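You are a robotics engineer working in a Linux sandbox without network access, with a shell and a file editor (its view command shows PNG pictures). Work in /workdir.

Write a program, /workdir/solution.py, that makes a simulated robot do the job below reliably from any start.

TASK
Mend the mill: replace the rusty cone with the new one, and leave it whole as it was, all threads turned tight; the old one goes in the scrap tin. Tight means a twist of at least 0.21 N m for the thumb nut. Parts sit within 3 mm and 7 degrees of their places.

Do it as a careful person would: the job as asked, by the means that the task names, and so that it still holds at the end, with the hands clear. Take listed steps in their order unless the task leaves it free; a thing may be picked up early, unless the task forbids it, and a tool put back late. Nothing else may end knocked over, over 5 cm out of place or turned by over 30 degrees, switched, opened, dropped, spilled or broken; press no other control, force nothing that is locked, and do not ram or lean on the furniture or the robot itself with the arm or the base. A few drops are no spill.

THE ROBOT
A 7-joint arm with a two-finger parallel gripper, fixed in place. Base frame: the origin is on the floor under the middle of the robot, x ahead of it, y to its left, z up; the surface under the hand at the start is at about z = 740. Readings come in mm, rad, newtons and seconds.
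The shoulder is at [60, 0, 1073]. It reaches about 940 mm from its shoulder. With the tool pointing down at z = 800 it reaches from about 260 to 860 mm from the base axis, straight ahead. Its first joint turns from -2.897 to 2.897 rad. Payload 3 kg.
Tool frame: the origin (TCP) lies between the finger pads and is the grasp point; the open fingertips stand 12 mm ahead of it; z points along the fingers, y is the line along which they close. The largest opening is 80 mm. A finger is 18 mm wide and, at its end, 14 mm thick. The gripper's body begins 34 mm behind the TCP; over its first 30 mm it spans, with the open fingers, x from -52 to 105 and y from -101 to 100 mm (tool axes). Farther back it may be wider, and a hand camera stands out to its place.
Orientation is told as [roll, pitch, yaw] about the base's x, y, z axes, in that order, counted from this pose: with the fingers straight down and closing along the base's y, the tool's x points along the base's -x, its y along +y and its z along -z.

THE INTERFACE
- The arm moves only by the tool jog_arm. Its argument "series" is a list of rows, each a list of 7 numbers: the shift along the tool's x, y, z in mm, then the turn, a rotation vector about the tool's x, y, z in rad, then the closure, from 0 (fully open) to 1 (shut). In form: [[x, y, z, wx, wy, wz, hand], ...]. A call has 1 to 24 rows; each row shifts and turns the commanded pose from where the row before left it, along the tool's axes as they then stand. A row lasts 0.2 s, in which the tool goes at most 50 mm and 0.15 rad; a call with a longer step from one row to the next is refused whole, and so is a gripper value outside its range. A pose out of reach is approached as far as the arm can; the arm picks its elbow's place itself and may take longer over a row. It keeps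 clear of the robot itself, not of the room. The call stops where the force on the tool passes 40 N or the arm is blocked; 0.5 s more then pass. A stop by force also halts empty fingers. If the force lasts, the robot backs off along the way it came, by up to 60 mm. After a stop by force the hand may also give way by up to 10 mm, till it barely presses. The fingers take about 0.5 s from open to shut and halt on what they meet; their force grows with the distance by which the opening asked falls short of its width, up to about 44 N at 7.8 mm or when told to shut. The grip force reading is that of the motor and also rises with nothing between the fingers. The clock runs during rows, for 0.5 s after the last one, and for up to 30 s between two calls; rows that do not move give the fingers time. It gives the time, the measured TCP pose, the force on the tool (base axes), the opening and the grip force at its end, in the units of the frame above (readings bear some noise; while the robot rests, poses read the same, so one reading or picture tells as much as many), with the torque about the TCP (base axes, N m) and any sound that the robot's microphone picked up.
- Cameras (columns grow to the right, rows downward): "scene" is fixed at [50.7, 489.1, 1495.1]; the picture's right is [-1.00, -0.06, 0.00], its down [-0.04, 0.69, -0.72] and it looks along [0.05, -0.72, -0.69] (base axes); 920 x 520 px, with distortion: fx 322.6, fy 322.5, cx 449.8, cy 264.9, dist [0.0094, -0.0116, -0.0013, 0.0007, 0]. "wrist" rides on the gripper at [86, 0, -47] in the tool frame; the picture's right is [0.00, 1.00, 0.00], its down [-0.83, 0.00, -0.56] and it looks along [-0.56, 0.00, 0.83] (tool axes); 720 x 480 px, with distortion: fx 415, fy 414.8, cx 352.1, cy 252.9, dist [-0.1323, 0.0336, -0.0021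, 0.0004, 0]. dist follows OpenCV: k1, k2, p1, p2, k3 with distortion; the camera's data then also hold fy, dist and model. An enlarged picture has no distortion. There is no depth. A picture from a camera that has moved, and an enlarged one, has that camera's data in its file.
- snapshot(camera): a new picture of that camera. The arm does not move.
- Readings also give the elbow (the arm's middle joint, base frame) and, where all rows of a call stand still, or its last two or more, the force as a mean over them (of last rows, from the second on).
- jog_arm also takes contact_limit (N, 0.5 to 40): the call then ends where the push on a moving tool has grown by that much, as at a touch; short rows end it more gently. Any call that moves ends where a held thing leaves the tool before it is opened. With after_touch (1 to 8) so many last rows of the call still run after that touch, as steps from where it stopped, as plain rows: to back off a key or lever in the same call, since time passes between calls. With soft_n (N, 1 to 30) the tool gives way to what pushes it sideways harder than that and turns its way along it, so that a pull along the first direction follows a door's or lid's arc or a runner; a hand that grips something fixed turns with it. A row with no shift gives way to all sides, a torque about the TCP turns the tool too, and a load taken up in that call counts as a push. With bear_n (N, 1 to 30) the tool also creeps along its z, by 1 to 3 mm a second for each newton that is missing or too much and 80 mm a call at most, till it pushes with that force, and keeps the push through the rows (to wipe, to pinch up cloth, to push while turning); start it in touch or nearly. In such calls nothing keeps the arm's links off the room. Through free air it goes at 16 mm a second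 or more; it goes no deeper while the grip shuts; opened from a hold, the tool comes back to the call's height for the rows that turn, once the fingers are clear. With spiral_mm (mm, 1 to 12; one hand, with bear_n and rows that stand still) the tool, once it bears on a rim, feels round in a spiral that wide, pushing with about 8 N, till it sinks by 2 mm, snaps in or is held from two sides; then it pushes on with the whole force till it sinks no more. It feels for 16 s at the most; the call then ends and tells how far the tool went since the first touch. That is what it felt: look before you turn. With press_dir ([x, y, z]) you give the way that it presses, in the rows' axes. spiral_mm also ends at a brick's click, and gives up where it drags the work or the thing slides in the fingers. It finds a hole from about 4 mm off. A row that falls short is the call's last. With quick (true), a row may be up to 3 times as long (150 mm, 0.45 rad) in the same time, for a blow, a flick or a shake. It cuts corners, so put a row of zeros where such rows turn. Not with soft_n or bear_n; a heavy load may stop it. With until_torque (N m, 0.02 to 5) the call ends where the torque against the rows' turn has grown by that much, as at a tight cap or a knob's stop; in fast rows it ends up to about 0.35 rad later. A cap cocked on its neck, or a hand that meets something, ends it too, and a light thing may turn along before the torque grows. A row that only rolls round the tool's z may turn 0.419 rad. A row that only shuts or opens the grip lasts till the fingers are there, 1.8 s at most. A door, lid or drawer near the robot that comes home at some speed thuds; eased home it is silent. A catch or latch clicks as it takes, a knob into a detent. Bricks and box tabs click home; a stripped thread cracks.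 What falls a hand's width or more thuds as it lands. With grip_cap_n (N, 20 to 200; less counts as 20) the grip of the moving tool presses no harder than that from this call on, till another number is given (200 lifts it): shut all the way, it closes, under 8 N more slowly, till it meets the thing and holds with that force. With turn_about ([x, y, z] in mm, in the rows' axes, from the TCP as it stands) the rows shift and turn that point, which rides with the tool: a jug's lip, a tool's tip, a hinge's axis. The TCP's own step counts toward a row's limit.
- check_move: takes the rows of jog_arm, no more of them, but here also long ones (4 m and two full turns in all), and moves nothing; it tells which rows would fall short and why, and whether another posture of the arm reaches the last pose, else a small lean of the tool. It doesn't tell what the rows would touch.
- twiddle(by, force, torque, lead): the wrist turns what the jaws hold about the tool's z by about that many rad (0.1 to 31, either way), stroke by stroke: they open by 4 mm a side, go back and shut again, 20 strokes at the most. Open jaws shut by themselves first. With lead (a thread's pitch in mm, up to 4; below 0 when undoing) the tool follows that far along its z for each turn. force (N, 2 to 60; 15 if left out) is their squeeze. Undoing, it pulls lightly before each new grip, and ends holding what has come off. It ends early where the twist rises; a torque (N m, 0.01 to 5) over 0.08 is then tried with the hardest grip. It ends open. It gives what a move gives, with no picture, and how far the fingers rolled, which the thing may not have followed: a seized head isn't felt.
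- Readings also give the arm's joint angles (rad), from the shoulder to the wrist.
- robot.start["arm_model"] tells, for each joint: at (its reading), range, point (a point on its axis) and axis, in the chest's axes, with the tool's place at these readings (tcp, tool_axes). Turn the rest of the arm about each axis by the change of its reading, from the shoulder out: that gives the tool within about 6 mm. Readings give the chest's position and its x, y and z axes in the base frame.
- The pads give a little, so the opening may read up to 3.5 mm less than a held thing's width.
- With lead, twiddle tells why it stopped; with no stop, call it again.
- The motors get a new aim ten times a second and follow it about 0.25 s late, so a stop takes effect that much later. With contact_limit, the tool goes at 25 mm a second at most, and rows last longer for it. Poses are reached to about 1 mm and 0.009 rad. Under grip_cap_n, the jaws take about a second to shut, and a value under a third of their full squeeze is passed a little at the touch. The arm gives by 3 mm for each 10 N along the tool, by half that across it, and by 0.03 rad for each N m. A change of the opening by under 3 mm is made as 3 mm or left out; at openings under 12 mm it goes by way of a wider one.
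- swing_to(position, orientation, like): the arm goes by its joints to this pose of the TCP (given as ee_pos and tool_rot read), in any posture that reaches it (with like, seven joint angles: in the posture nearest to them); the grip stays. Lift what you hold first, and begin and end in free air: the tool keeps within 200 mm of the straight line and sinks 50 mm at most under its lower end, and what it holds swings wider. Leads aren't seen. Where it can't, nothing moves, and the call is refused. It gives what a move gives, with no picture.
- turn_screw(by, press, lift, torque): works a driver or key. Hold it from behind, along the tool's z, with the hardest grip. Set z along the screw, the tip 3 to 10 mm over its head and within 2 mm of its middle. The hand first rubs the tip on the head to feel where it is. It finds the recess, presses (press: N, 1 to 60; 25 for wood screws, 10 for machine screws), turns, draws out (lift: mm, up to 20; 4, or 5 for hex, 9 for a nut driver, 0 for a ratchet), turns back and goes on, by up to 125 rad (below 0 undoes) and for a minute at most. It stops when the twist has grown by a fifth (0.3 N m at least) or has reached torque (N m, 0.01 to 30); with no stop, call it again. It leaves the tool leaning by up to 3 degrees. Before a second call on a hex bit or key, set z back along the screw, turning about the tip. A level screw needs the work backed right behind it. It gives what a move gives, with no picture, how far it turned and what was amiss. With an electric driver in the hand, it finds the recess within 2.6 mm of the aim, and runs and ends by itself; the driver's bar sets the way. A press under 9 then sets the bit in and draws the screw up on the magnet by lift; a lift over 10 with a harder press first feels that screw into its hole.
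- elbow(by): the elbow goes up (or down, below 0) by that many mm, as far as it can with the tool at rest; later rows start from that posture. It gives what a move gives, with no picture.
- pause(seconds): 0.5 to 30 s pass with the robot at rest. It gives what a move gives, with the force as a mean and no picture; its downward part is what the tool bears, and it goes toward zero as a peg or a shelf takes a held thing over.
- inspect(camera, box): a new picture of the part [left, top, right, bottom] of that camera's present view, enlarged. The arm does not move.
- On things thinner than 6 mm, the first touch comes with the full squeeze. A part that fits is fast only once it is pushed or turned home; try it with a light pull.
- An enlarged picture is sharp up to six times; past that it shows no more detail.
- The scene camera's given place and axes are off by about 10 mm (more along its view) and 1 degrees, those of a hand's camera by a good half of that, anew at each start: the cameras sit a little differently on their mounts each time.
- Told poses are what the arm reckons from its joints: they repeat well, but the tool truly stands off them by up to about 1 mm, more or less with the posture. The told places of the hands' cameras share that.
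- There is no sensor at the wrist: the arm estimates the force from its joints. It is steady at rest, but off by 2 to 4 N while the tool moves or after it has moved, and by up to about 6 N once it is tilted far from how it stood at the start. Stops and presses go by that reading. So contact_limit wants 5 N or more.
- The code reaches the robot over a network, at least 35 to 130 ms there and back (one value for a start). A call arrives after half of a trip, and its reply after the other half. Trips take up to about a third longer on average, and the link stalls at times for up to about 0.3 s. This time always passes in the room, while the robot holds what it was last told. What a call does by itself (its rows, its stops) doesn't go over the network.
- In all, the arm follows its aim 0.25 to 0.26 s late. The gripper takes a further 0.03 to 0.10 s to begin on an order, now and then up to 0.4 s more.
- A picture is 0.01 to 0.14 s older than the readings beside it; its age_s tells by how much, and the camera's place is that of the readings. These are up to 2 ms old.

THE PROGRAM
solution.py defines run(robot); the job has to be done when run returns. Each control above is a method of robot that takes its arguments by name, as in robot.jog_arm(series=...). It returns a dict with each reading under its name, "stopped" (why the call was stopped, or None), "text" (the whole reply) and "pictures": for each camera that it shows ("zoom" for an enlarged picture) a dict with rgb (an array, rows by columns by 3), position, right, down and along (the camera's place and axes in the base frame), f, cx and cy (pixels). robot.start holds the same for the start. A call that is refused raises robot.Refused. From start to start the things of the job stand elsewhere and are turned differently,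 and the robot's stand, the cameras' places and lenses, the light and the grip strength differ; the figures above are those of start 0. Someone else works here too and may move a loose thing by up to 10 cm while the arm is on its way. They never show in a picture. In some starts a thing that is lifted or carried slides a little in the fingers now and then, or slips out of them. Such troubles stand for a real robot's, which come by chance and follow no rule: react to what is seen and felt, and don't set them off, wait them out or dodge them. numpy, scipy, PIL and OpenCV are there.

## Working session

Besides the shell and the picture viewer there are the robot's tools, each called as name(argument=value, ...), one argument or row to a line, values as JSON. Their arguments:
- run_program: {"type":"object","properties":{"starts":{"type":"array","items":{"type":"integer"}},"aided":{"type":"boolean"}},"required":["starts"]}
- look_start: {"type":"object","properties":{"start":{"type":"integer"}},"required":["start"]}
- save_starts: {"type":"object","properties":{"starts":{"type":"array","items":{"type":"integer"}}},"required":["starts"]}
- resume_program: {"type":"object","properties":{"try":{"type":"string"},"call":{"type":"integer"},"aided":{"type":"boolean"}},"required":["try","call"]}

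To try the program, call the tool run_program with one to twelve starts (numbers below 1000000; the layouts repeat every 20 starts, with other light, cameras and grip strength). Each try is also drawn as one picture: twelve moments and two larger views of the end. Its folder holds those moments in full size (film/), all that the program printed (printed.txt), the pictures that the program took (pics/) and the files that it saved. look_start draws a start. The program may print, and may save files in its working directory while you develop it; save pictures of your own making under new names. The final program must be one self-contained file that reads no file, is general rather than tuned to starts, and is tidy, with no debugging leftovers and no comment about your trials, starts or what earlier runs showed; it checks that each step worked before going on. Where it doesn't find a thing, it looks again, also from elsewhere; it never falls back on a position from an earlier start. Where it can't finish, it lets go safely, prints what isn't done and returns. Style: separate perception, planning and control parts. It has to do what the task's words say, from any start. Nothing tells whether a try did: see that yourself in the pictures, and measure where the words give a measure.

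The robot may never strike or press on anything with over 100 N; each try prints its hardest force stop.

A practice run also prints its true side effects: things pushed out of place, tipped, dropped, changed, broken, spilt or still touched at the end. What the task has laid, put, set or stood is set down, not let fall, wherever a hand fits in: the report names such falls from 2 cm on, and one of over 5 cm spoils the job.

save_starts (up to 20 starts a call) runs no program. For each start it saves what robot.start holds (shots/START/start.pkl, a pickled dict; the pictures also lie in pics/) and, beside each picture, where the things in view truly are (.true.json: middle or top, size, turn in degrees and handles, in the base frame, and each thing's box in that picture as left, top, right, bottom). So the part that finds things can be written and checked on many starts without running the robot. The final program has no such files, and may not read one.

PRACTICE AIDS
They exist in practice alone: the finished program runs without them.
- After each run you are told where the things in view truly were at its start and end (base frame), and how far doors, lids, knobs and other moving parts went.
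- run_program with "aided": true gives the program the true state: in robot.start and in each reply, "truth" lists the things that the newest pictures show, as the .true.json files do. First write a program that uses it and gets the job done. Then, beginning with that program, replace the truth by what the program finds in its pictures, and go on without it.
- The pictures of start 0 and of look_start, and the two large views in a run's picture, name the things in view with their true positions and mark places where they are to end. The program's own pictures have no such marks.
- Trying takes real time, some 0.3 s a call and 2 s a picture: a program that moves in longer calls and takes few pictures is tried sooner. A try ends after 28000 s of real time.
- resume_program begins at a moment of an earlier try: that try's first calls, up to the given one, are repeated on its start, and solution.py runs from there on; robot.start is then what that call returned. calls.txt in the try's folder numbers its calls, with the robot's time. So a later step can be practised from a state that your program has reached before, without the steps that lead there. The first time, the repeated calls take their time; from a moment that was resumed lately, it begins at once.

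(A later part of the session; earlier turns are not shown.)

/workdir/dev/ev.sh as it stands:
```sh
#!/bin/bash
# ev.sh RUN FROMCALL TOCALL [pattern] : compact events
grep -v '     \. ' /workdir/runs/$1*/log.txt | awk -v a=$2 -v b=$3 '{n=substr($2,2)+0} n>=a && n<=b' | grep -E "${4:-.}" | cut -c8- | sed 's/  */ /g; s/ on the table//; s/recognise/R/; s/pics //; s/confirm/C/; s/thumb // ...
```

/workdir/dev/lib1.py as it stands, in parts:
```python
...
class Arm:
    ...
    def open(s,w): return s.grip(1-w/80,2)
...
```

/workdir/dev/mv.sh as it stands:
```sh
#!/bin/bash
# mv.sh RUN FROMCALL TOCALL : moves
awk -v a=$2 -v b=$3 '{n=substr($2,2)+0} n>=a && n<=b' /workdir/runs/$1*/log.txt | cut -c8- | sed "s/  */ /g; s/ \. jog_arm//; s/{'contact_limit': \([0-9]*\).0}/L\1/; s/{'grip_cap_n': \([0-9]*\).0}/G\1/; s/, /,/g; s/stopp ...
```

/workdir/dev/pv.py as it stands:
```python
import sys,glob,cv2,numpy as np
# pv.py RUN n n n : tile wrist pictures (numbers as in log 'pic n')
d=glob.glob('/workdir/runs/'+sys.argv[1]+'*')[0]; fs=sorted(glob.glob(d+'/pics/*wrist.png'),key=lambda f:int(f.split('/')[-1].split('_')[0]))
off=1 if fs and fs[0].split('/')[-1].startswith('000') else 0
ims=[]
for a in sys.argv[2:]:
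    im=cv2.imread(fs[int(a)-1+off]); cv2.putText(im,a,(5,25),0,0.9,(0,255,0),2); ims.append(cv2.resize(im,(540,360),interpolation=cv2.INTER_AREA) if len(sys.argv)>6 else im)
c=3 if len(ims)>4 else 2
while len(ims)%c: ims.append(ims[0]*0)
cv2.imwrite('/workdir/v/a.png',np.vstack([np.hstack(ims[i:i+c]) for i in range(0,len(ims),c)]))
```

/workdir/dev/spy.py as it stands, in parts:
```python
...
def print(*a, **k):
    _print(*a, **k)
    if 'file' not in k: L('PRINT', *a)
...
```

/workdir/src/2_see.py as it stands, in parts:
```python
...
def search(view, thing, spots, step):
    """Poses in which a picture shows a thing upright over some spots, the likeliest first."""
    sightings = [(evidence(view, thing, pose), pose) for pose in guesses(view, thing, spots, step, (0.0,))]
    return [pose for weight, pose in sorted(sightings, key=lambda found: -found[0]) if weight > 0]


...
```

run_program(
  starts=[32,36,22,21,20,29,31,33,35,28],
  aided=true,
)

```text
start 32: the program ran to its end; ended at 1362 s after 591 calls; force stops 0; side effects: none; picture: runs/039_start32/film.png
truly, at the start (base frame, mm): cone middle [826.0, 128.0, 752.0], turned -168.0 degrees; mill housing middle [710.0, 125.0, 814.0], turned -90.0 degrees; seed hopper middle [710.0, 125.0, 852.0], turned -90.0 degrees; hopper lid middle [710.0, 125.0, 886.0], turned -90.0 degrees; mill crank middle [710.0, 94.0, 915.0], turned -90.0 degrees; thumb nut middle [710.0, 125.0, 919.0], turned -90.0 degrees; scrap tin top [696.0, 383.0, 744.0], turned -78.0 degrees; swivel cover middle [475.0, 285.0, 752.0], turned -92.0 degrees
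truly, at the end (base frame, mm): mill housing middle [709.0, 124.0, 814.0], turned -89.0 degrees; seed hopper middle [709.0, 124.0, 852.0], turned -90.0 degrees; hopper lid middle [709.0, 125.0, 886.0], turned -90.0 degrees; mill crank middle [709.0, 94.0, 915.0], turned -91.0 degrees; thumb nut middle [709.0, 125.0, 919.0], turned -137.0 degrees; rusty cone middle [697.0, 383.0, 756.0], turned -90.0 degrees; scrap tin top [696.0, 383.0, 744.0], turned -78.0 degrees; poppy mill middle [704.0, 125.0, 832.0], turned -90.0 degrees; red slider middle [655.0, -15.0, 753.0], turned -100.0 degrees; mill leaflet middle [970.0, -10.0, 873.0], turned -90.0 degrees; scrap tin middle [696.0, 383.0, 751.0], turned -78.0 degrees; swivel cover middle [475.0, 285.0, 752.0], turned -92.0 degrees
Mishap: the arm was stopped in row 7: the held thing left the tool; the commanded pose is now the measured one.
Mishap: the arm was stopped in row 2: the held thing left the tool; the commanded pose is now the measured one.
Mishap: the arm was stopped in row 5: the force on the tool changed by as much as was asked; the commanded pose now lies on the row's line, as far along as the tool got.
The mill is mended and the rusty cone is in the scrap tin.

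start 36: the program ran to its end; ended at 1541 s after 695 calls; force stops 0; side effects: none; picture: runs/039_start36/film.png
truly, at the start (base frame, mm): cone middle [741.0, 174.0, 752.0], turned 7.0 degrees; mill housing middle [660.0, 325.0, 814.0], turned -90.0 degrees; seed hopper middle [660.0, 325.0, 852.0], turned -90.0 degrees; hopper lid middle [660.0, 325.0, 886.0], turned -90.0 degrees; mill crank middle [660.0, 294.0, 915.0], turned -90.0 degrees; thumb nut middle [660.0, 325.0, 919.0], turned -90.0 degrees; scrap tin top [642.0, 535.0, 744.0], turned -121.0 degrees; pin cap middle [570.0, -53.0, 748.0], turned -90.0 degrees; swivel cover middle [571.0, -120.0, 752.0], turned -90.0 degrees
truly, at the end (base frame, mm): mill housing middle [659.0, 324.0, 814.0], turned -93.0 degrees; seed hopper middle [659.0, 324.0, 852.0], turned -90.0 degrees; hopper lid middle [659.0, 325.0, 886.0], turned -89.0 degrees; mill crank middle [659.0, 294.0, 915.0], turned -91.0 degrees; thumb nut middle [659.0, 325.0, 919.0], turned -133.0 degrees; rusty cone middle [641.0, 534.0, 756.0], turned -29.0 degrees; scrap tin top [642.0, 535.0, 744.0], turned -121.0 degrees; poppy mill middle [654.0, 325.0, 832.0], turned -90.0 degrees; mill leaflet middle [913.0, 270.0, 873.0], turned -93.0 degrees; red slider middle [605.0, 185.0, 753.0], turned -100.0 degrees; scrap tin middle [642.0, 535.0, 751.0], turned -121.0 degrees; swivel cover middle [425.0, 485.0, 752.0], turned -92.0 degrees
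Mishap: the arm was stopped in row 8: the arm was blocked (hand on something outside); the commanded pose is now the measured one.
Mishap: the arm was stopped in row 4: the held thing left the tool; the commanded pose is now the measured one.
Mishap: the arm was stopped in row 12: the held thing left the tool; the commanded pose is now the measured one.
The mill is mended and the rusty cone is in the scrap tin.

start 22: the program ran to its end; ended at 1351 s after 544 calls; force stops 0; side effects: puzzle slider red was pushed out of place; picture: runs/039_start22/film.png
truly, at the start (base frame, mm): cone middle [592.0, 115.0, 752.0], turned 105.0 degrees; mill housing middle [660.0, 325.0, 814.0], turned -90.0 degrees; seed hopper middle [660.0, 325.0, 852.0], turned -90.0 degrees; hopper lid middle [660.0, 325.0, 886.0], turned -90.0 degrees; mill crank middle [660.0, 294.0, 915.0], turned -90.0 degrees; thumb nut middle [660.0, 325.0, 919.0], turned -90.0 degrees; scrap tin top [663.0, 483.0, 744.0], turned -100.0 degrees
truly, at the end (base frame, mm): mill housing middle [660.0, 325.0, 814.0], turned -90.0 degrees; seed hopper middle [660.0, 326.0, 852.0], turned -90.0 degrees; hopper lid middle [660.0, 326.0, 886.0], turned -90.0 degrees; mill crank middle [660.0, 294.0, 915.0], turned -91.0 degrees; thumb nut middle [660.0, 325.0, 919.0], turned 73.0 degrees; rusty cone middle [662.0, 484.0, 756.0], turned -46.0 degrees; scrap tin top [663.0, 483.0, 744.0], turned -100.0 degrees; poppy mill middle [655.0, 325.0, 832.0], turned -90.0 degrees; mill leaflet middle [877.0, 260.0, 873.0], turned -97.0 degrees; scrap tin middle [663.0, 483.0, 751.0], turned -100.0 degrees; red slider middle [491.0, 219.0, 753.0], turned -144.0 degrees; swivel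 cover middle [425.0, 485.0, 752.0], turned -92.0 degrees
Mishap: the arm was stopped in row 4: the held thing left the tool; the commanded pose is now the measured one.
Mishap: the arm was stopped in row 6: the held thing left the tool; the commanded pose is now the measured one.
Mishap: the arm was stopped in row 6: the held thing left the tool; the commanded pose is now the measured one.
The mill is mended and the rusty cone is in the scrap tin.

start 21: the program ran to its end; ended at 1189 s after 490 calls; force stops 0; side effects: none; picture: runs/039_start21/film.png
truly, at the start (base frame, mm): cone middle [783.0, 230.0, 752.0], turned 35.0 degrees; mill housing middle [660.0, 225.0, 814.0], turned -90.0 degrees; seed hopper middle [660.0, 225.0, 852.0], turned -90.0 degrees; hopper lid middle [660.0, 225.0, 886.0], turned -90.0 degrees; mill crank middle [660.0, 194.0, 915.0], turned -90.0 degrees; thumb nut middle [660.0, 225.0, 919.0], turned -90.0 degrees; scrap tin top [669.0, 493.0, 744.0], turned -83.0 degrees; pin cap middle [570.0, -153.0, 748.0], turned -90.0 degrees; swivel cover middle [571.0, -220.0, 752.0], turned -90.0 degrees
truly, at the end (base frame, mm): mill housing middle [660.0, 225.0, 814.0], turned -90.0 degrees; seed hopper middle [660.0, 225.0, 852.0], turned -90.0 degrees; hopper lid middle [660.0, 225.0, 886.0], turned -90.0 degrees; mill crank middle [660.0, 194.0, 915.0], turned -91.0 degrees; thumb nut middle [660.0, 225.0, 919.0], turned -48.0 degrees; rusty cone middle [670.0, 494.0, 756.0], turned -105.0 degrees; scrap tin top [669.0, 493.0, 744.0], turned -83.0 degrees; poppy mill middle [655.0, 225.0, 832.0], turned -90.0 degrees; red slider middle [605.0, 85.0, 753.0], turned -100.0 degrees; mill leaflet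 middle [937.0, 147.0, 873.0], turned -90.0 degrees; scrap tin middle [669.0, 493.0, 751.0], turned -83.0 degrees; swivel cover middle [425.0, 385.0, 752.0], turned -92.0 degrees
The mill is mended and the rusty cone is in the scrap tin.

start 20: the program ran to its end; ended at 1131 s after 456 calls; force stops 0; side effects: none; picture: runs/039_start20/film.png
truly, at the start (base frame, mm): cone middle [734.0, 110.0, 752.0], turned 167.0 degrees; mill housing middle [660.0, 225.0, 814.0], turned -90.0 degrees; seed hopper middle [660.0, 225.0, 852.0], turned -90.0 degrees; hopper lid middle [660.0, 225.0, 886.0], turned -90.0 degrees; mill crank middle [660.0, 194.0, 915.0], turned -90.0 degrees; thumb nut middle [660.0, 225.0, 919.0], turned -90.0 degrees; scrap tin top [727.0, 442.0, 744.0], turned -88.0 degrees; swivel cover middle [425.0, 385.0, 752.0], turned -92.0 degrees
truly, at the end (base frame, mm): mill housing middle [660.0, 226.0, 814.0], turned -90.0 degrees; seed hopper middle [659.0, 226.0, 852.0], turned -90.0 degrees; hopper lid middle [660.0, 226.0, 886.0], turned -90.0 degrees; mill crank middle [660.0, 195.0, 915.0], turned -90.0 degrees; thumb nut middle [660.0, 225.0, 919.0], turned 46.0 degrees; rusty cone middle [730.0, 443.0, 756.0], turned -120.0 degrees; scrap tin top [727.0, 442.0, 744.0], turned -88.0 degrees; poppy mill middle [655.0, 225.0, 832.0], turned -90.0 degrees; red slider middle [605.0, 85.0, 753.0], turned -100.0 degrees; mill leaflet middle [916.0, 90.0, 873.0], turned -97.0 degrees; scrap tin middle [727.0, 442.0, 751.0], turned -88.0 degrees; swivel cover middle [425.0, 385.0, 752.0], turned -92.0 degrees
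The mill is mended and the rusty cone is in the scrap tin.

start 29: the program ran to its end; ended at 1372 s after 529 calls; force stops 0; side effects: none; picture: runs/039_start29/film.png
truly, at the start (base frame, mm): cone middle [667.0, -39.0, 752.0], turned -141.0 degrees; mill housing middle [660.0, 225.0, 814.0], turned -90.0 degrees; seed hopper middle [660.0, 225.0, 852.0], turned -90.0 degrees; hopper lid middle [660.0, 225.0, 886.0], turned -90.0 degrees; mill crank middle [660.0, 194.0, 915.0], turned -90.0 degrees; thumb nut middle [660.0, 225.0, 919.0], turned -90.0 degrees; scrap tin top [665.0, 452.0, 744.0], turned -114.0 degrees; red slider middle [605.0, 85.0, 753.0], turned -100.0 degrees
truly, at the end (base frame, mm): mill housing middle [659.0, 225.0, 814.0], turned -104.0 degrees; seed hopper middle [659.0, 225.0, 852.0], turned -120.0 degrees; hopper lid middle [660.0, 225.0, 886.0], turned -87.0 degrees; mill crank middle [659.0, 194.0, 915.0], turned -91.0 degrees; thumb nut middle [659.0, 225.0, 919.0], turned -75.0 degrees; rusty cone middle [665.0, 453.0, 756.0], turned -31.0 degrees; scrap tin top [665.0, 452.0, 744.0], turned -114.0 degrees; poppy mill middle [654.0, 225.0, 832.0], turned -90.0 degrees; red slider middle [605.0, 85.0, 753.0], turned -100.0 degrees; mill leaflet middle [953.0, 152.0, 873.0], turned -90.0 degrees; scrap tin middle [665.0, 452.0, 751.0], turned -114.0 degrees; swivel cover middle [425.0, 385.0, 752.0], turned -92.0 degrees
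Mishap: the arm was stopped in row 7: the held thing left the tool; the commanded pose is now the measured one.
Mishap: the arm was stopped in row 5: the held thing left the tool; the commanded pose is now the measured one.
The mill is mended and the rusty cone is in the scrap tin.

start 31: the program ran to its end; ended at 1281 s after 530 calls; force stops 0; side effects: none; picture: runs/039_start31/film.png
truly, at the start (base frame, mm): cone middle [684.0, 62.0, 752.0], turned 69.0 degrees; mill housing middle [660.0, 225.0, 814.0], turned -90.0 degrees; seed hopper middle [660.0, 225.0, 852.0], turned -90.0 degrees; hopper lid middle [660.0, 225.0, 886.0], turned -90.0 degrees; mill crank middle [660.0, 194.0, 915.0], turned -90.0 degrees; thumb nut middle [660.0, 225.0, 919.0], turned -90.0 degrees; scrap tin top [671.0, 465.0, 744.0], turned -82.0 degrees; pin cap middle [570.0, -153.0, 748.0], turned -90.0 degrees; swivel cover middle [571.0, -220.0, 752.0], turned -90.0 degrees; yellow slider middle [555.0, -295.0, 753.0], turned -90.0 degrees; pin cap middle [640.0, -153.0, 748.0], turned -90.0 degrees
truly, at the end (base frame, mm): mill housing middle [660.0, 225.0, 814.0], turned -6.0 degrees; seed hopper middle [660.0, 225.0, 852.0], turned -91.0 degrees; hopper lid middle [660.0, 225.0, 886.0], turned -110.0 degrees; mill crank middle [659.0, 194.0, 915.0], turned -92.0 degrees; thumb nut middle [660.0, 225.0, 919.0], turned -132.0 degrees; rusty cone middle [675.0, 466.0, 756.0], turned -109.0 degrees; scrap tin top [671.0, 465.0, 744.0], turned -82.0 degrees; poppy mill middle [655.0, 225.0, 832.0], turned -90.0 degrees; mill leaflet middle [883.0, 110.0, 873.0], turned -93.0 degrees; red slider middle [605.0, 85.0, 753.0], turned -100.0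 degrees; scrap tin middle [671.0, 465.0, 751.0], turned -82.0 degrees; swivel cover middle [425.0, 385.0, 752.0], turned -92.0 degrees
Mishap: the arm was stopped in row 14: the held thing left the tool; the commanded pose is now the measured one.
Mishap: the arm was stopped in row 16: the held thing left the tool; the commanded pose is now the measured one.
Mishap: the arm was stopped in row 6: the held thing left the tool; the commanded pose is now the measured one.
Mishap: the arm was stopped in row 4: the held thing left the tool; the commanded pose is now the measured one.
The mill is mended and the rusty cone is in the scrap tin.

start 33: the program ran to its end; ended at 1200 s after 500 calls; force stops 0; side effects: none; picture: runs/039_start33/film.png
truly, at the start (base frame, mm): cone middle [713.0, -62.0, 752.0], turned 127.0 degrees; mill housing middle [660.0, 75.0, 814.0], turned -90.0 degrees; seed hopper middle [660.0, 75.0, 852.0], turned -90.0 degrees; hopper lid middle [660.0, 75.0, 886.0], turned -90.0 degrees; mill crank middle [660.0, 44.0, 915.0], turned -90.0 degrees; thumb nut middle [660.0, 75.0, 919.0], turned -90.0 degrees; scrap tin top [714.0, 337.0, 744.0], turned -117.0 degrees; red slider middle [605.0, -65.0, 753.0], turned -100.0 degrees
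truly, at the end (base frame, mm): mill housing middle [660.0, 76.0, 814.0], turned -90.0 degrees; seed hopper middle [660.0, 76.0, 852.0], turned -90.0 degrees; hopper lid middle [661.0, 76.0, 886.0], turned -91.0 degrees; mill crank middle [660.0, 45.0, 915.0], turned -91.0 degrees; thumb nut middle [660.0, 75.0, 919.0], turned -170.0 degrees; rusty cone middle [715.0, 337.0, 756.0], turned -120.0 degrees; scrap tin top [714.0, 337.0, 744.0], turned -117.0 degrees; poppy mill middle [655.0, 75.0, 832.0], turned -90.0 degrees; red slider middle [605.0, -65.0, 753.0], turned -100.0 degrees; mill leaflet middle [946.0, -19.0, 873.0], turned -91.0 degrees; scrap tin middle [714.0, 337.0, 751.0], turned -117.0 degrees; swivel cover middle [425.0, 235.0, 752.0], turned -92.0 degrees
Mishap: the arm was stopped in row 4: the force on the tool changed by as much as was asked; the commanded pose now lies on the row's line, as far along as the tool got.
The mill is mended and the rusty cone is in the scrap tin.

start 35: the program ran to its end; ended at 1254 s after 501 calls; force stops 0; side effects: none; picture: runs/039_start35/film.png
truly, at the start (base frame, mm): cone middle [773.0, -89.0, 752.0], turned -91.0 degrees; mill housing middle [710.0, 75.0, 814.0], turned -90.0 degrees; seed hopper middle [710.0, 75.0, 852.0], turned -90.0 degrees; hopper lid middle [710.0, 75.0, 886.0], turned -90.0 degrees; mill crank middle [710.0, 44.0, 915.0], turned -90.0 degrees; thumb nut middle [710.0, 75.0, 919.0], turned -90.0 degrees; scrap tin top [790.0, 342.0, 744.0], turned -62.0 degrees; poppy mill middle [705.0, 75.0, 832.0], turned -90.0 degrees
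truly, at the end (base frame, mm): mill housing middle [710.0, 74.0, 814.0], turned -90.0 degrees; seed hopper middle [710.0, 74.0, 852.0], turned -89.0 degrees; hopper lid middle [710.0, 75.0, 886.0], turned -90.0 degrees; mill crank middle [710.0, 44.0, 915.0], turned -91.0 degrees; thumb nut middle [710.0, 75.0, 919.0], turned -135.0 degrees; rusty cone middle [791.0, 342.0, 756.0], turned -91.0 degrees; scrap tin top [790.0, 342.0, 744.0], turned -62.0 degrees; poppy mill middle [705.0, 75.0, 832.0], turned -90.0 degrees; mill leaflet middle [943.0, 19.0, 873.0], turned -94.0 degrees; red slider middle [655.0, -65.0, 753.0], turned -100.0 degrees; scrap tin middle [790.0, 342.0, 751.0], turned -62.0 degrees; swivel cover middle [475.0, 235.0, 752.0], turned -92.0 degrees
The mill is mended and the rusty cone is in the scrap tin.

start 28: the program ran to its end; ended at 1120 s after 456 calls; force stops 0; side effects: none; picture: runs/039_start28/film.png
truly, at the start (base frame, mm): cone middle [677.0, 92.0, 752.0], turned -28.0 degrees; mill housing middle [660.0, 225.0, 814.0], turned -90.0 degrees; seed hopper middle [660.0, 225.0, 852.0], turned -90.0 degrees; hopper lid middle [660.0, 225.0, 886.0], turned -90.0 degrees; mill crank middle [660.0, 194.0, 915.0], turned -90.0 degrees; thumb nut middle [660.0, 225.0, 919.0], turned -90.0 degrees; scrap tin top [709.0, 448.0, 744.0], turned -127.0 degrees; red slider middle [605.0, 85.0, 753.0], turned -100.0 degrees; swivel cover middle [425.0, 385.0, 752.0], turned -92.0 degrees; poppy mill middle [655.0, 225.0, 832.0], turned -90.0 degrees
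truly, at the end (base frame, mm): mill housing middle [660.0, 226.0, 814.0], turned -89.0 degrees; seed hopper middle [661.0, 226.0, 852.0], turned -90.0 degrees; hopper lid middle [661.0, 226.0, 886.0], turned -90.0 degrees; mill crank middle [660.0, 194.0, 915.0], turned -91.0 degrees; thumb nut middle [661.0, 225.0, 919.0], turned 0.0 degrees; rusty cone middle [709.0, 449.0, 756.0], turned -119.0 degrees; scrap tin top [709.0, 448.0, 744.0], turned -127.0 degrees; poppy mill middle [656.0, 225.0, 832.0], turned -90.0 degrees; mill leaflet middle [873.0, 142.0, 873.0], turned -96.0 degrees; red slider middle [605.0, 85.0, 753.0], turned -100.0 degrees; scrap tin middle [709.0, 448.0, 751.0], turned -127.0 degrees; swivel cover middle [425.0, 385.0, 752.0], turned -92.0 degrees
The mill is mended and the rusty cone is in the scrap tin.
```

```bash
cd /workdir; W=190 dev/ev.sh 039_start22 0 600 'PRINT|grasp|find|check_move|unwind|R |recognise|changes|drag|taking|lower' | head -70
```

```text
#27 R crank True 4 6 true [660.0, 294.0, 915.0] 0 -90.0 sup [0. 65. 65. 57. 57. 62.] w 104 [660. 293.8 914.2] err [-0. -0. -1.] tilt 0/0
#30 grasp nut mill [659.8 325.2 920.7] [164.9 0. 0. ] 48
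#50 PRINT the arm was stopped in row 4: the held thing left the tool; the commanded pose is now the measured one.
#53 == find nut
#66 R nut True 11 4 true [527.0, 438.0, 749.0] 0 30.0 sup [81. 78. 85. 81.] w 239 [526.5 437.7 747.8] err [-0.5 -0.3 -0.8] tilt 0/0
#69 grasp crank mill [659.7 324.2 908.2] [90.3 0. 0. ] 42
#81 lower crank -0.4
#89 grasp lid mill [659.7 325.3 894.2] [75.3 0. 0. ] 42
#101 lower lid 0.5
#109 grasp hopper mill [659.6 325. 872.2] [120.3 42. 0. ] 77
#121 lower hopper -0.0
#129 grasp feed worm mill [659.7 325.1 859.2] [120.2 42. 0. ] 38
#142 lower feed worm -0.3
#150 grasp housing mill [659.7 325.1 840.2] [120.2 42. 0. ] 56
#163 lower housing 0.0
#171 grasp grinding ring mill [659.4 325. 824.7] [120.2 42. 0. ] 72
#184 lower grinding ring -0.9
#192 grasp rusty cone mill [659.8 324.9 808.2] [120.2 42. 5.7] 58
#210 lower rusty cone 1.2
#221 grasp new cone mill [592. 115.3 755.2] [-105. 42. 0.] 58
#230 PRINT the arm was stopped in row 6: the held thing left the tool; the commanded pose is now the measured one.
#233 == find new cone
#245 R new cone True 31 4 true [650.0, 173.0, 757.0] 120 57.0 sup [57. 28. 50. 67.] w 242 [649.7 172.9 755.2] err [-0.2 -0.1 -1.8] tilt 120/121
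#245 taking cost new cone False 5.6
#245 grasp new cone any [653.8 171.4 757.8] [-19.6 0. 0. ] 58
#255 PRINT the arm was stopped in row 6: the held thing left the tool; the commanded pose is now the measured one.
#258 == find new cone
#270 R new cone True 35 4 true [643.0, 182.0, 757.0] 120 -170.0 sup [43. 49. 39. 60.] w 196 [643.1 182.1 756.8] err [0.1 0.1 -0.1] tilt 120/121
#270 taking cost new cone False 5.5
#270 grasp new cone any [647.3 183. 759.5] [11.9 0. 0. ] 58
#281 lower new cone -0.9
#283 == find new cone
#295 R new cone True 39 4 true [631.0, 147.0, 752.0] 0 -55.0 sup [55. 59. 57. 57.] w 319 [631.1 146.7 751.3] err [0.1 -0.3 -0.8] tilt 0/0
#299 grasp new cone mill [631.2 146.7 755.2] [-30. 42. 0.] 58
#317 lower new cone 1.6
#326 grasp grinding ring mill [479.6 27.4 771.7] [-59.8 42. 0. ] 72
#343 lower grinding ring -0.0
#352 grasp housing mill [339.8 225.1 792.2] [-44.7 42. 0. ] 56
#369 lower housing 0.1
#377 grasp feed worm mill [379.3 347.4 782.2] [120.2 42. 0. ] 38
#393 lower feed worm -0.3
#401 grasp hopper mill [458.5 184.3 788.2] [120.2 42. 0. ] 77
#417 lower hopper -0.1
#425 grasp lid mill [721.4 46.7 760.2] [75.4 0. 0. ] 42
#441 lower lid -0.2
#449 grasp crank mill [468.2 356.5 750.2] [75. 0. 0.] 42
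#465 lower crank -0.1
#473 grasp nut mill [526.4 437.5 750.7] [90. 0. 0.] 48
#532 == find crank
#544 R crank True 70 4 true [660.0, 294.0, 915.0] 0 -91.0 sup [63. 59. 68. 62.] w 95 [659.7 293.8 913.7] err [-0.3 -0. -1.5] tilt 0/1
#544 PRINT The mill is mended and the rusty cone is in the scrap tin.
```

```bash
cd /workdir; for s in 32 33 36; do n=$(grep -E 'PRINT.*(force on the tool|blocked)' runs/039_start$s/log.txt | head -1 | sed 's/.*#\([0-9]*\) .*/\1/'); echo "--- $s $n"; W=210 dev/mv.sh 039_start$s $((n-9)) $((n+3)); done
```

```text
--- 32 258
#249 16 [797.0,140.2,910.9] [0.004,0.368,2.768] F [0.4,0.0,1.5] w 14.0 g 0.0 q3 0.3 elb 1263
#250 2 [797.3,140.3,893.5] [0.004,0.368,2.766] F [-0.1,0.2,1.2] w 14.0 g 0.1 q3 0.3 elb 1256
#251 recognise new cone True pics 29 4 spot [826.5 128.7 750. ] true [826.0,131.0,752.0] 0 -176.0 sup [55. 58. 64. 50.] w 353 [825.4 131.4 752.1] err [-0.6 0.4 0. ] tilt 0/0 yaw -176.0/0
#251 taking cost new cone True inf
#251 taking cost new cone False 4.3
#251 grasp new cone any [825.4 131.4 754. ] [-15. 4. 0.] 58
#252 2 G200 [797.3,140.1,893.4] [0.004,0.368,2.766] F [-0.1,0.1,1.3] w 57.7 g 0.0 q3 0.3 elb 1256
#254 2 [797.3,140.4,912.7] [0.004,0.368,2.766] F [1.1,0.0,0.8] w 57.7 g 0.0 q3 0.3 elb 1264
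#255 24 [825.9,131.1,913.5] [-0.002,0.071,-0.263] F [-0.1,-1.6,0.1] w 57.7 g 0.1 q3 0.0 elb 1169
#256 1 [825.8,130.9,913.5] [-0.002,0.072,-0.258] F [0.1,-1.0,0.3] w 57.7 g 0.1 q3 0.0 elb 1169
#257 6 [824.9,131.1,788.7] [-0.002,0.072,-0.258] F [1.1,0.0,-0.4] w 57.7 g 0.0 q3 0.0 elb 1110
#258 6 L9 [826.8,131.2,776.2] [-0.004,0.072,-0.26] F [-1.5,0.3,0.6] w 57.7 g 0.0 row 5: TOUCH
#258 PRINT Mishap: the arm was row 5: TOUCH
#258 == free_hand
#259 . pause 0 {'seconds': 1.5} [826.0,130.6,776.2] [-0.002,0.072,-0.258] F [-0.5,0.5,-0.5] w 57.7 g 0.3 q3 0.0 elb 1099
#260 6 L14 [825.7,131.2,801.0] [-0.002,0.072,-0.258] F [0.7,0.5,-0.5] w 57.7 g 0.1 q3 0.0 elb 1117
#260 == take new cone seated True
#260 == find new cone
--- 33 218
#210 4 [734.2,264.8,931.3] [-0.004,0.74,-1.316] F [0.4,0.0,-1.2] w 52.5 g 0.1 q3 0.2 elb 1250
#211 15 [711.0,-136.4,931.6] [0.003,0.733,-1.574] F [-0.8,0.7,-0.9] w 52.5 g 0.1 q3 0.0 elb 1268
#212 4 [711.1,-136.4,846.2] [0.003,0.733,-1.574] F [0.2,0.1,-0.8] w 52.5 g 0.0 q3 0.0 elb 1231
#213 confirm new cone True pic 27 [712.9 -62.4 740.5] sup 0.42 on the table err [-0.1 -0.4 0.5] tilt 0/0 yaw 127.0/0
#213 grasp new cone mill [712.9 -62.4 756.5] [-75. 42. 0.] 58
#214 2 G200 [711.0,-136.3,846.4] [0.003,0.733,-1.574] F [0.3,0.0,-0.9] w 58.4 g 0.0 q3 0.0 elb 1231
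#216 5 [711.8,-62.8,789.2] [0.003,0.733,-1.311] F [0.3,0.4,-0.8] w 58.4 g 0.0 q3 0.1 elb 1191
#217 6 L9 [711.5,-64.1,766.4] [0.003,0.733,-1.311] F [0.1,0.7,-1.7] w 58.4 g 0.1 q3 0.1 elb 1177
#218 4 L9 [713.7,-64.0,762.8] [0.002,0.731,-1.312] F [-0.4,0.7,-0.2] w 58.4 g 0.0 row 4: TOUCH
#218 PRINT Mishap: the arm was row 4: TOUCH
#218 == free_hand
#219 . pause 0 {'seconds': 1.5} [713.7,-64.0,763.0] [0.003,0.733,-1.312] F [-0.6,0.6,-0.3] w 58.4 g 0.2 q3 0.1 elb 1173
#220 7 L14 [713.5,-64.0,788.8] [0.004,0.733,-1.311] F [0.1,0.2,-0.8] w 58.4 g 0.0 q3 0.1 elb 1189
#220 == take new cone seated True
#220 == find new cone
--- 36 243
#236 15 [390.2,564.4,897.3] [-0.002,0.002,2.077] F [0.8,1.3,-0.7] w 53.2 g 0.1 q3 0.5 elb 1296
#239 14 [398.7,595.1,896.9] [0.003,-0.002,-2.609] F [0.8,0.7,-1.0] w 53.2 g 0.0 q3 0.8 elb 1255
#240 . elbow 0 {'by': 29.81503679504567} [398.5,595.0,897.3] [-0.002,-0.003,-2.611] F [0.5,1.4,-0.6] w 53.2 g 0.0 q3 0.4 elb 1280
#241 recognise new cone True pics 28 4 spot [379.1 583.7 752.5] true [379.0,584.0,752.0] 0 7.0 sup [50. 64. 64. 63.] w 338 [378.7 583.4 752.7] err [-0.3 -0.6 0.6] tilt 0/0 yaw 7.0/0
#241 == take new cone seated False
#243 8 [306.9,581.6,880.4] [-0.023,0.733,3.115] F [0.8,0.3,1.3] w 53.2 g 0.1 row 8: the arm was blocked (hand on something outside); the commanded pose is now the measured one q3 -0.1 elb 1312
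#243 PRINT Mishap: the arm was row 8: the arm was blocked (hand on something outside); the commanded pose is now the measured one.
#243 == free_hand
#244 . pause 0 {'seconds': 1.5} [306.7,581.6,880.2] [-0.021,0.732,3.117] F [0.9,0.1,1.1] w 53.2 g 0.0 q3 -0.1 elb 1312
#245 6 L14 [305.7,582.9,904.1] [-0.019,0.732,3.119] F [2.3,-0.9,-0.1] w 53.2 g 0.0 q3 -0.1 elb 1323
#245 == take new cone seated True
#245 == find new cone
```

```bash
cd /workdir; W=190 dev/ev.sh 039_start36 200 330; python3 dev/pv.py 039_start22 29 30 31 33 36 40; cp v/a.png v/b.png;  python3 dev/pv.py 039_start36 1 2 28 29 30 31; ls runs/039_start36/film; cat runs/039_start36/pics/000_scene.json | head -c 600
```

```text
#202 lower rusty cone 1.8
#207 C rusty cone True pic 26 [641.7 533.5 744.6] sup 0.81 in the tin err [0.7 -0.5 0.6] tilt 0/0
#207 == bring new cone seated
#207 == take new cone seated False
#207 taking cost new cone True 6.5
#212 C new cone True pic 27 [740.8 173.1 740.6] sup 0.58 err [-0.2 -0.9 0.6] tilt 0/0
#212 taking cost new cone True inf
#212 grasp new cone any [740.8 173.1 754.6] [150. 8. 0.] 58
#219 == set_down
#225 lower new cone -0.3
#227 == find new cone
#241 R new cone True 28 4 true [379.0, 584.0, 752.0] 0 7.0 sup [50. 64. 64. 63.] w 338 [378.7 583.4 752.7] err [-0.3 -0.6 0.6] tilt 0/0
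#241 == take new cone seated False
#243 PRINT the arm was stopped in row 8: the arm was blocked (hand on something outside); the commanded pose is now the measured one.
#243 == free_hand
#245 == take new cone seated True
#245 == find new cone
#260 R new cone True 32 4 true [379.0, 584.0, 752.0] 0 7.0 sup [49. 65. 63. 62.] w 342 [378.7 583.5 752.7] err [-0.3 -0.5 0.6] tilt 0/0
#260 grasp new cone mill [378.7 583.5 756.6] [179.9 42. 0. ] 58
#267 == seat
#270 C mill True pic 36 [659.2 324.2 740.6] sup 0.74 89.9 
#278 lower new cone 1.3
#283 C mill True pic 37 [659.1 324.2 740.6] sup 0.65 89.9 
#283 == bring grinding ring seated
#283 == take grinding ring seated False
#286 C grinding ring True pic 38 [359.6 243.8 740.6] sup 0.89 err [-0.4 -0.2 0.6] tilt 0/0
#286 grasp grinding ring mill [359.6 243.8 773.1] [149.4 42. 0. ] 72
#294 == seat
#297 C mill True pic 39 [659. 324.4 740.6] sup 0.64 89.9 
#304 lower grinding ring 0.4
#309 C mill True pic 40 [659.2 324.1 740.6] sup 0.75 89.9 
#309 == bring housing seated
#309 == take housing seated False
#316 C housing True pic 41 [538.7 46.2 740.6] sup 0.81 err [0.7 0.2 0.6] tilt 0/0
#316 grasp housing mill [538.7 46.2 793.6] [-60.2 42. 0. ] 56
#323 == seat
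#326 C mill True pic 42 [659.6 323.9 740.6] sup 0.74 89.8 
00_0s.png
01_32s.png
02_199s.png
03_294s.png
04_364s.png
05_451s.png
06_566s.png
07_697s.png
08_870s.png
09_1016s.png
10_1253s.png
11_1541s.png
{"position": [58.3, 639.3, 1338.9], "right": [-0.788, -0.6157, 0.0], "down": [-0.2691, 0.3445, -0.8994], "along": [0.5537, -0.7087, -0.4371], "f": 379.5, "cx": 449.8, "cy": 264.9, "fy": 379.4, "dist": [0.0094, -0.0116, -0.0013, 0.0007, 0], "model": "radial", "age_s": 0.046}
```

View /workdir/v/b.png

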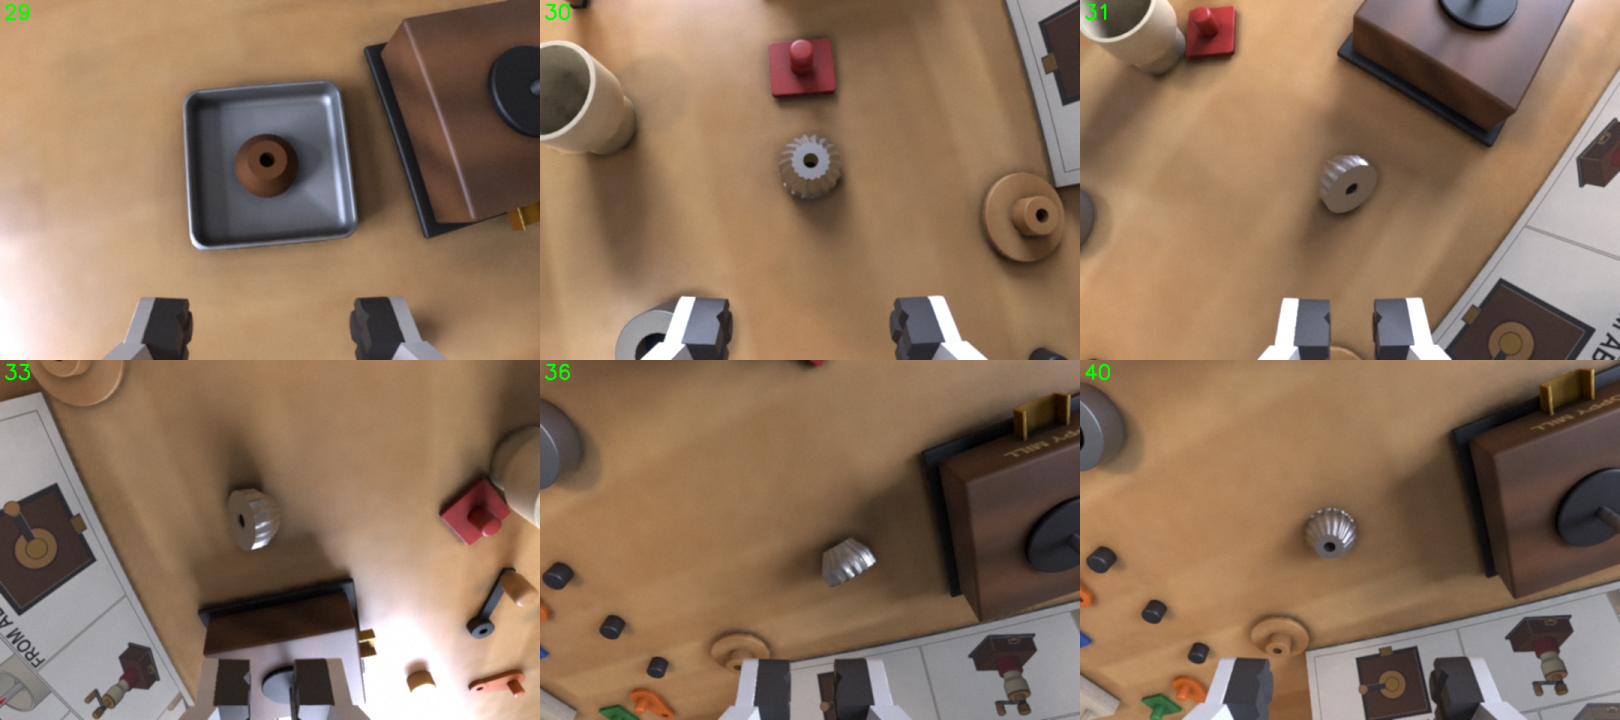

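View /workdir/v/a.png

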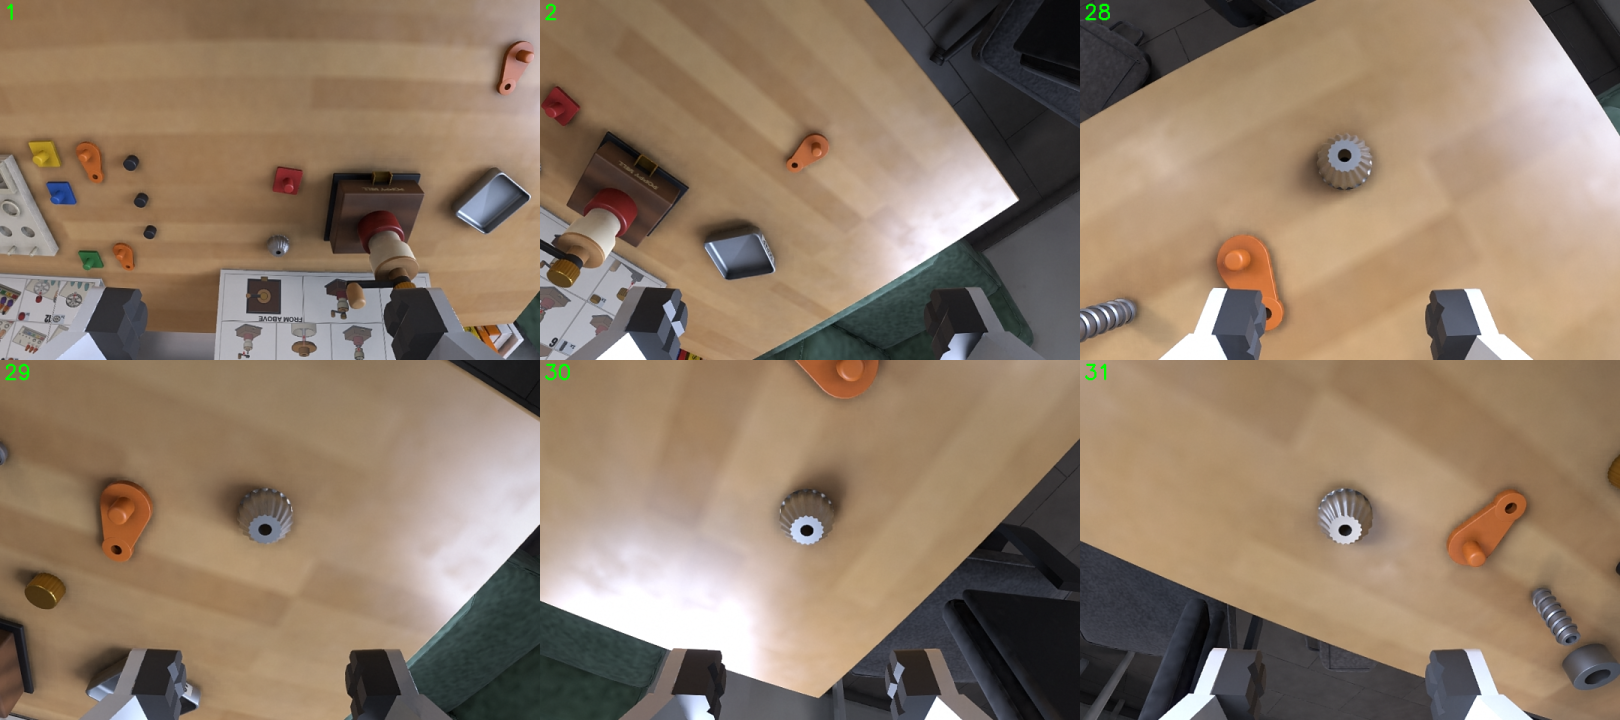

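```bash
cd /workdir; python3 - <<'E'
import glob,re
for f in sorted(glob.glob('runs/03[1-9]_*/log.txt')):
    L=open(f).read().split('\n'); cur=None; stage=None
    for i,l in enumerate(L):
        m=re.search(r'== bring (.*)',l)
        if m: cur=m[1]
        m=re.search(r'== (seat|set_down|take|unscrew)',l)
        if m: stage=m[1]
        if 'PRINT' in l and ('left the' in l):
            nxt=next((x for x in L[i:] if re.search(r'== bring|  grasp|== finish',x)),'')
            prev=[x for x in L[:i] if 'jog_arm' in x][-1]; z=re.search(r'\[([-\d., ]+)\]',prev)[1]
            if 'grasp' not in nxt and 'on the table' not in cur: print(f[5:17],cur,stage,z,'->',nxt[7:60])
E
grep -il 'fall\|fell' runs/03*/*.txt | head
```

```text
039_start29/ grinding ring seated seat 658.6, 227.6, 969.0 -> #299 == bring housing seated
runs/032_start23/log.txt
runs/032_start23/printed.txt
```

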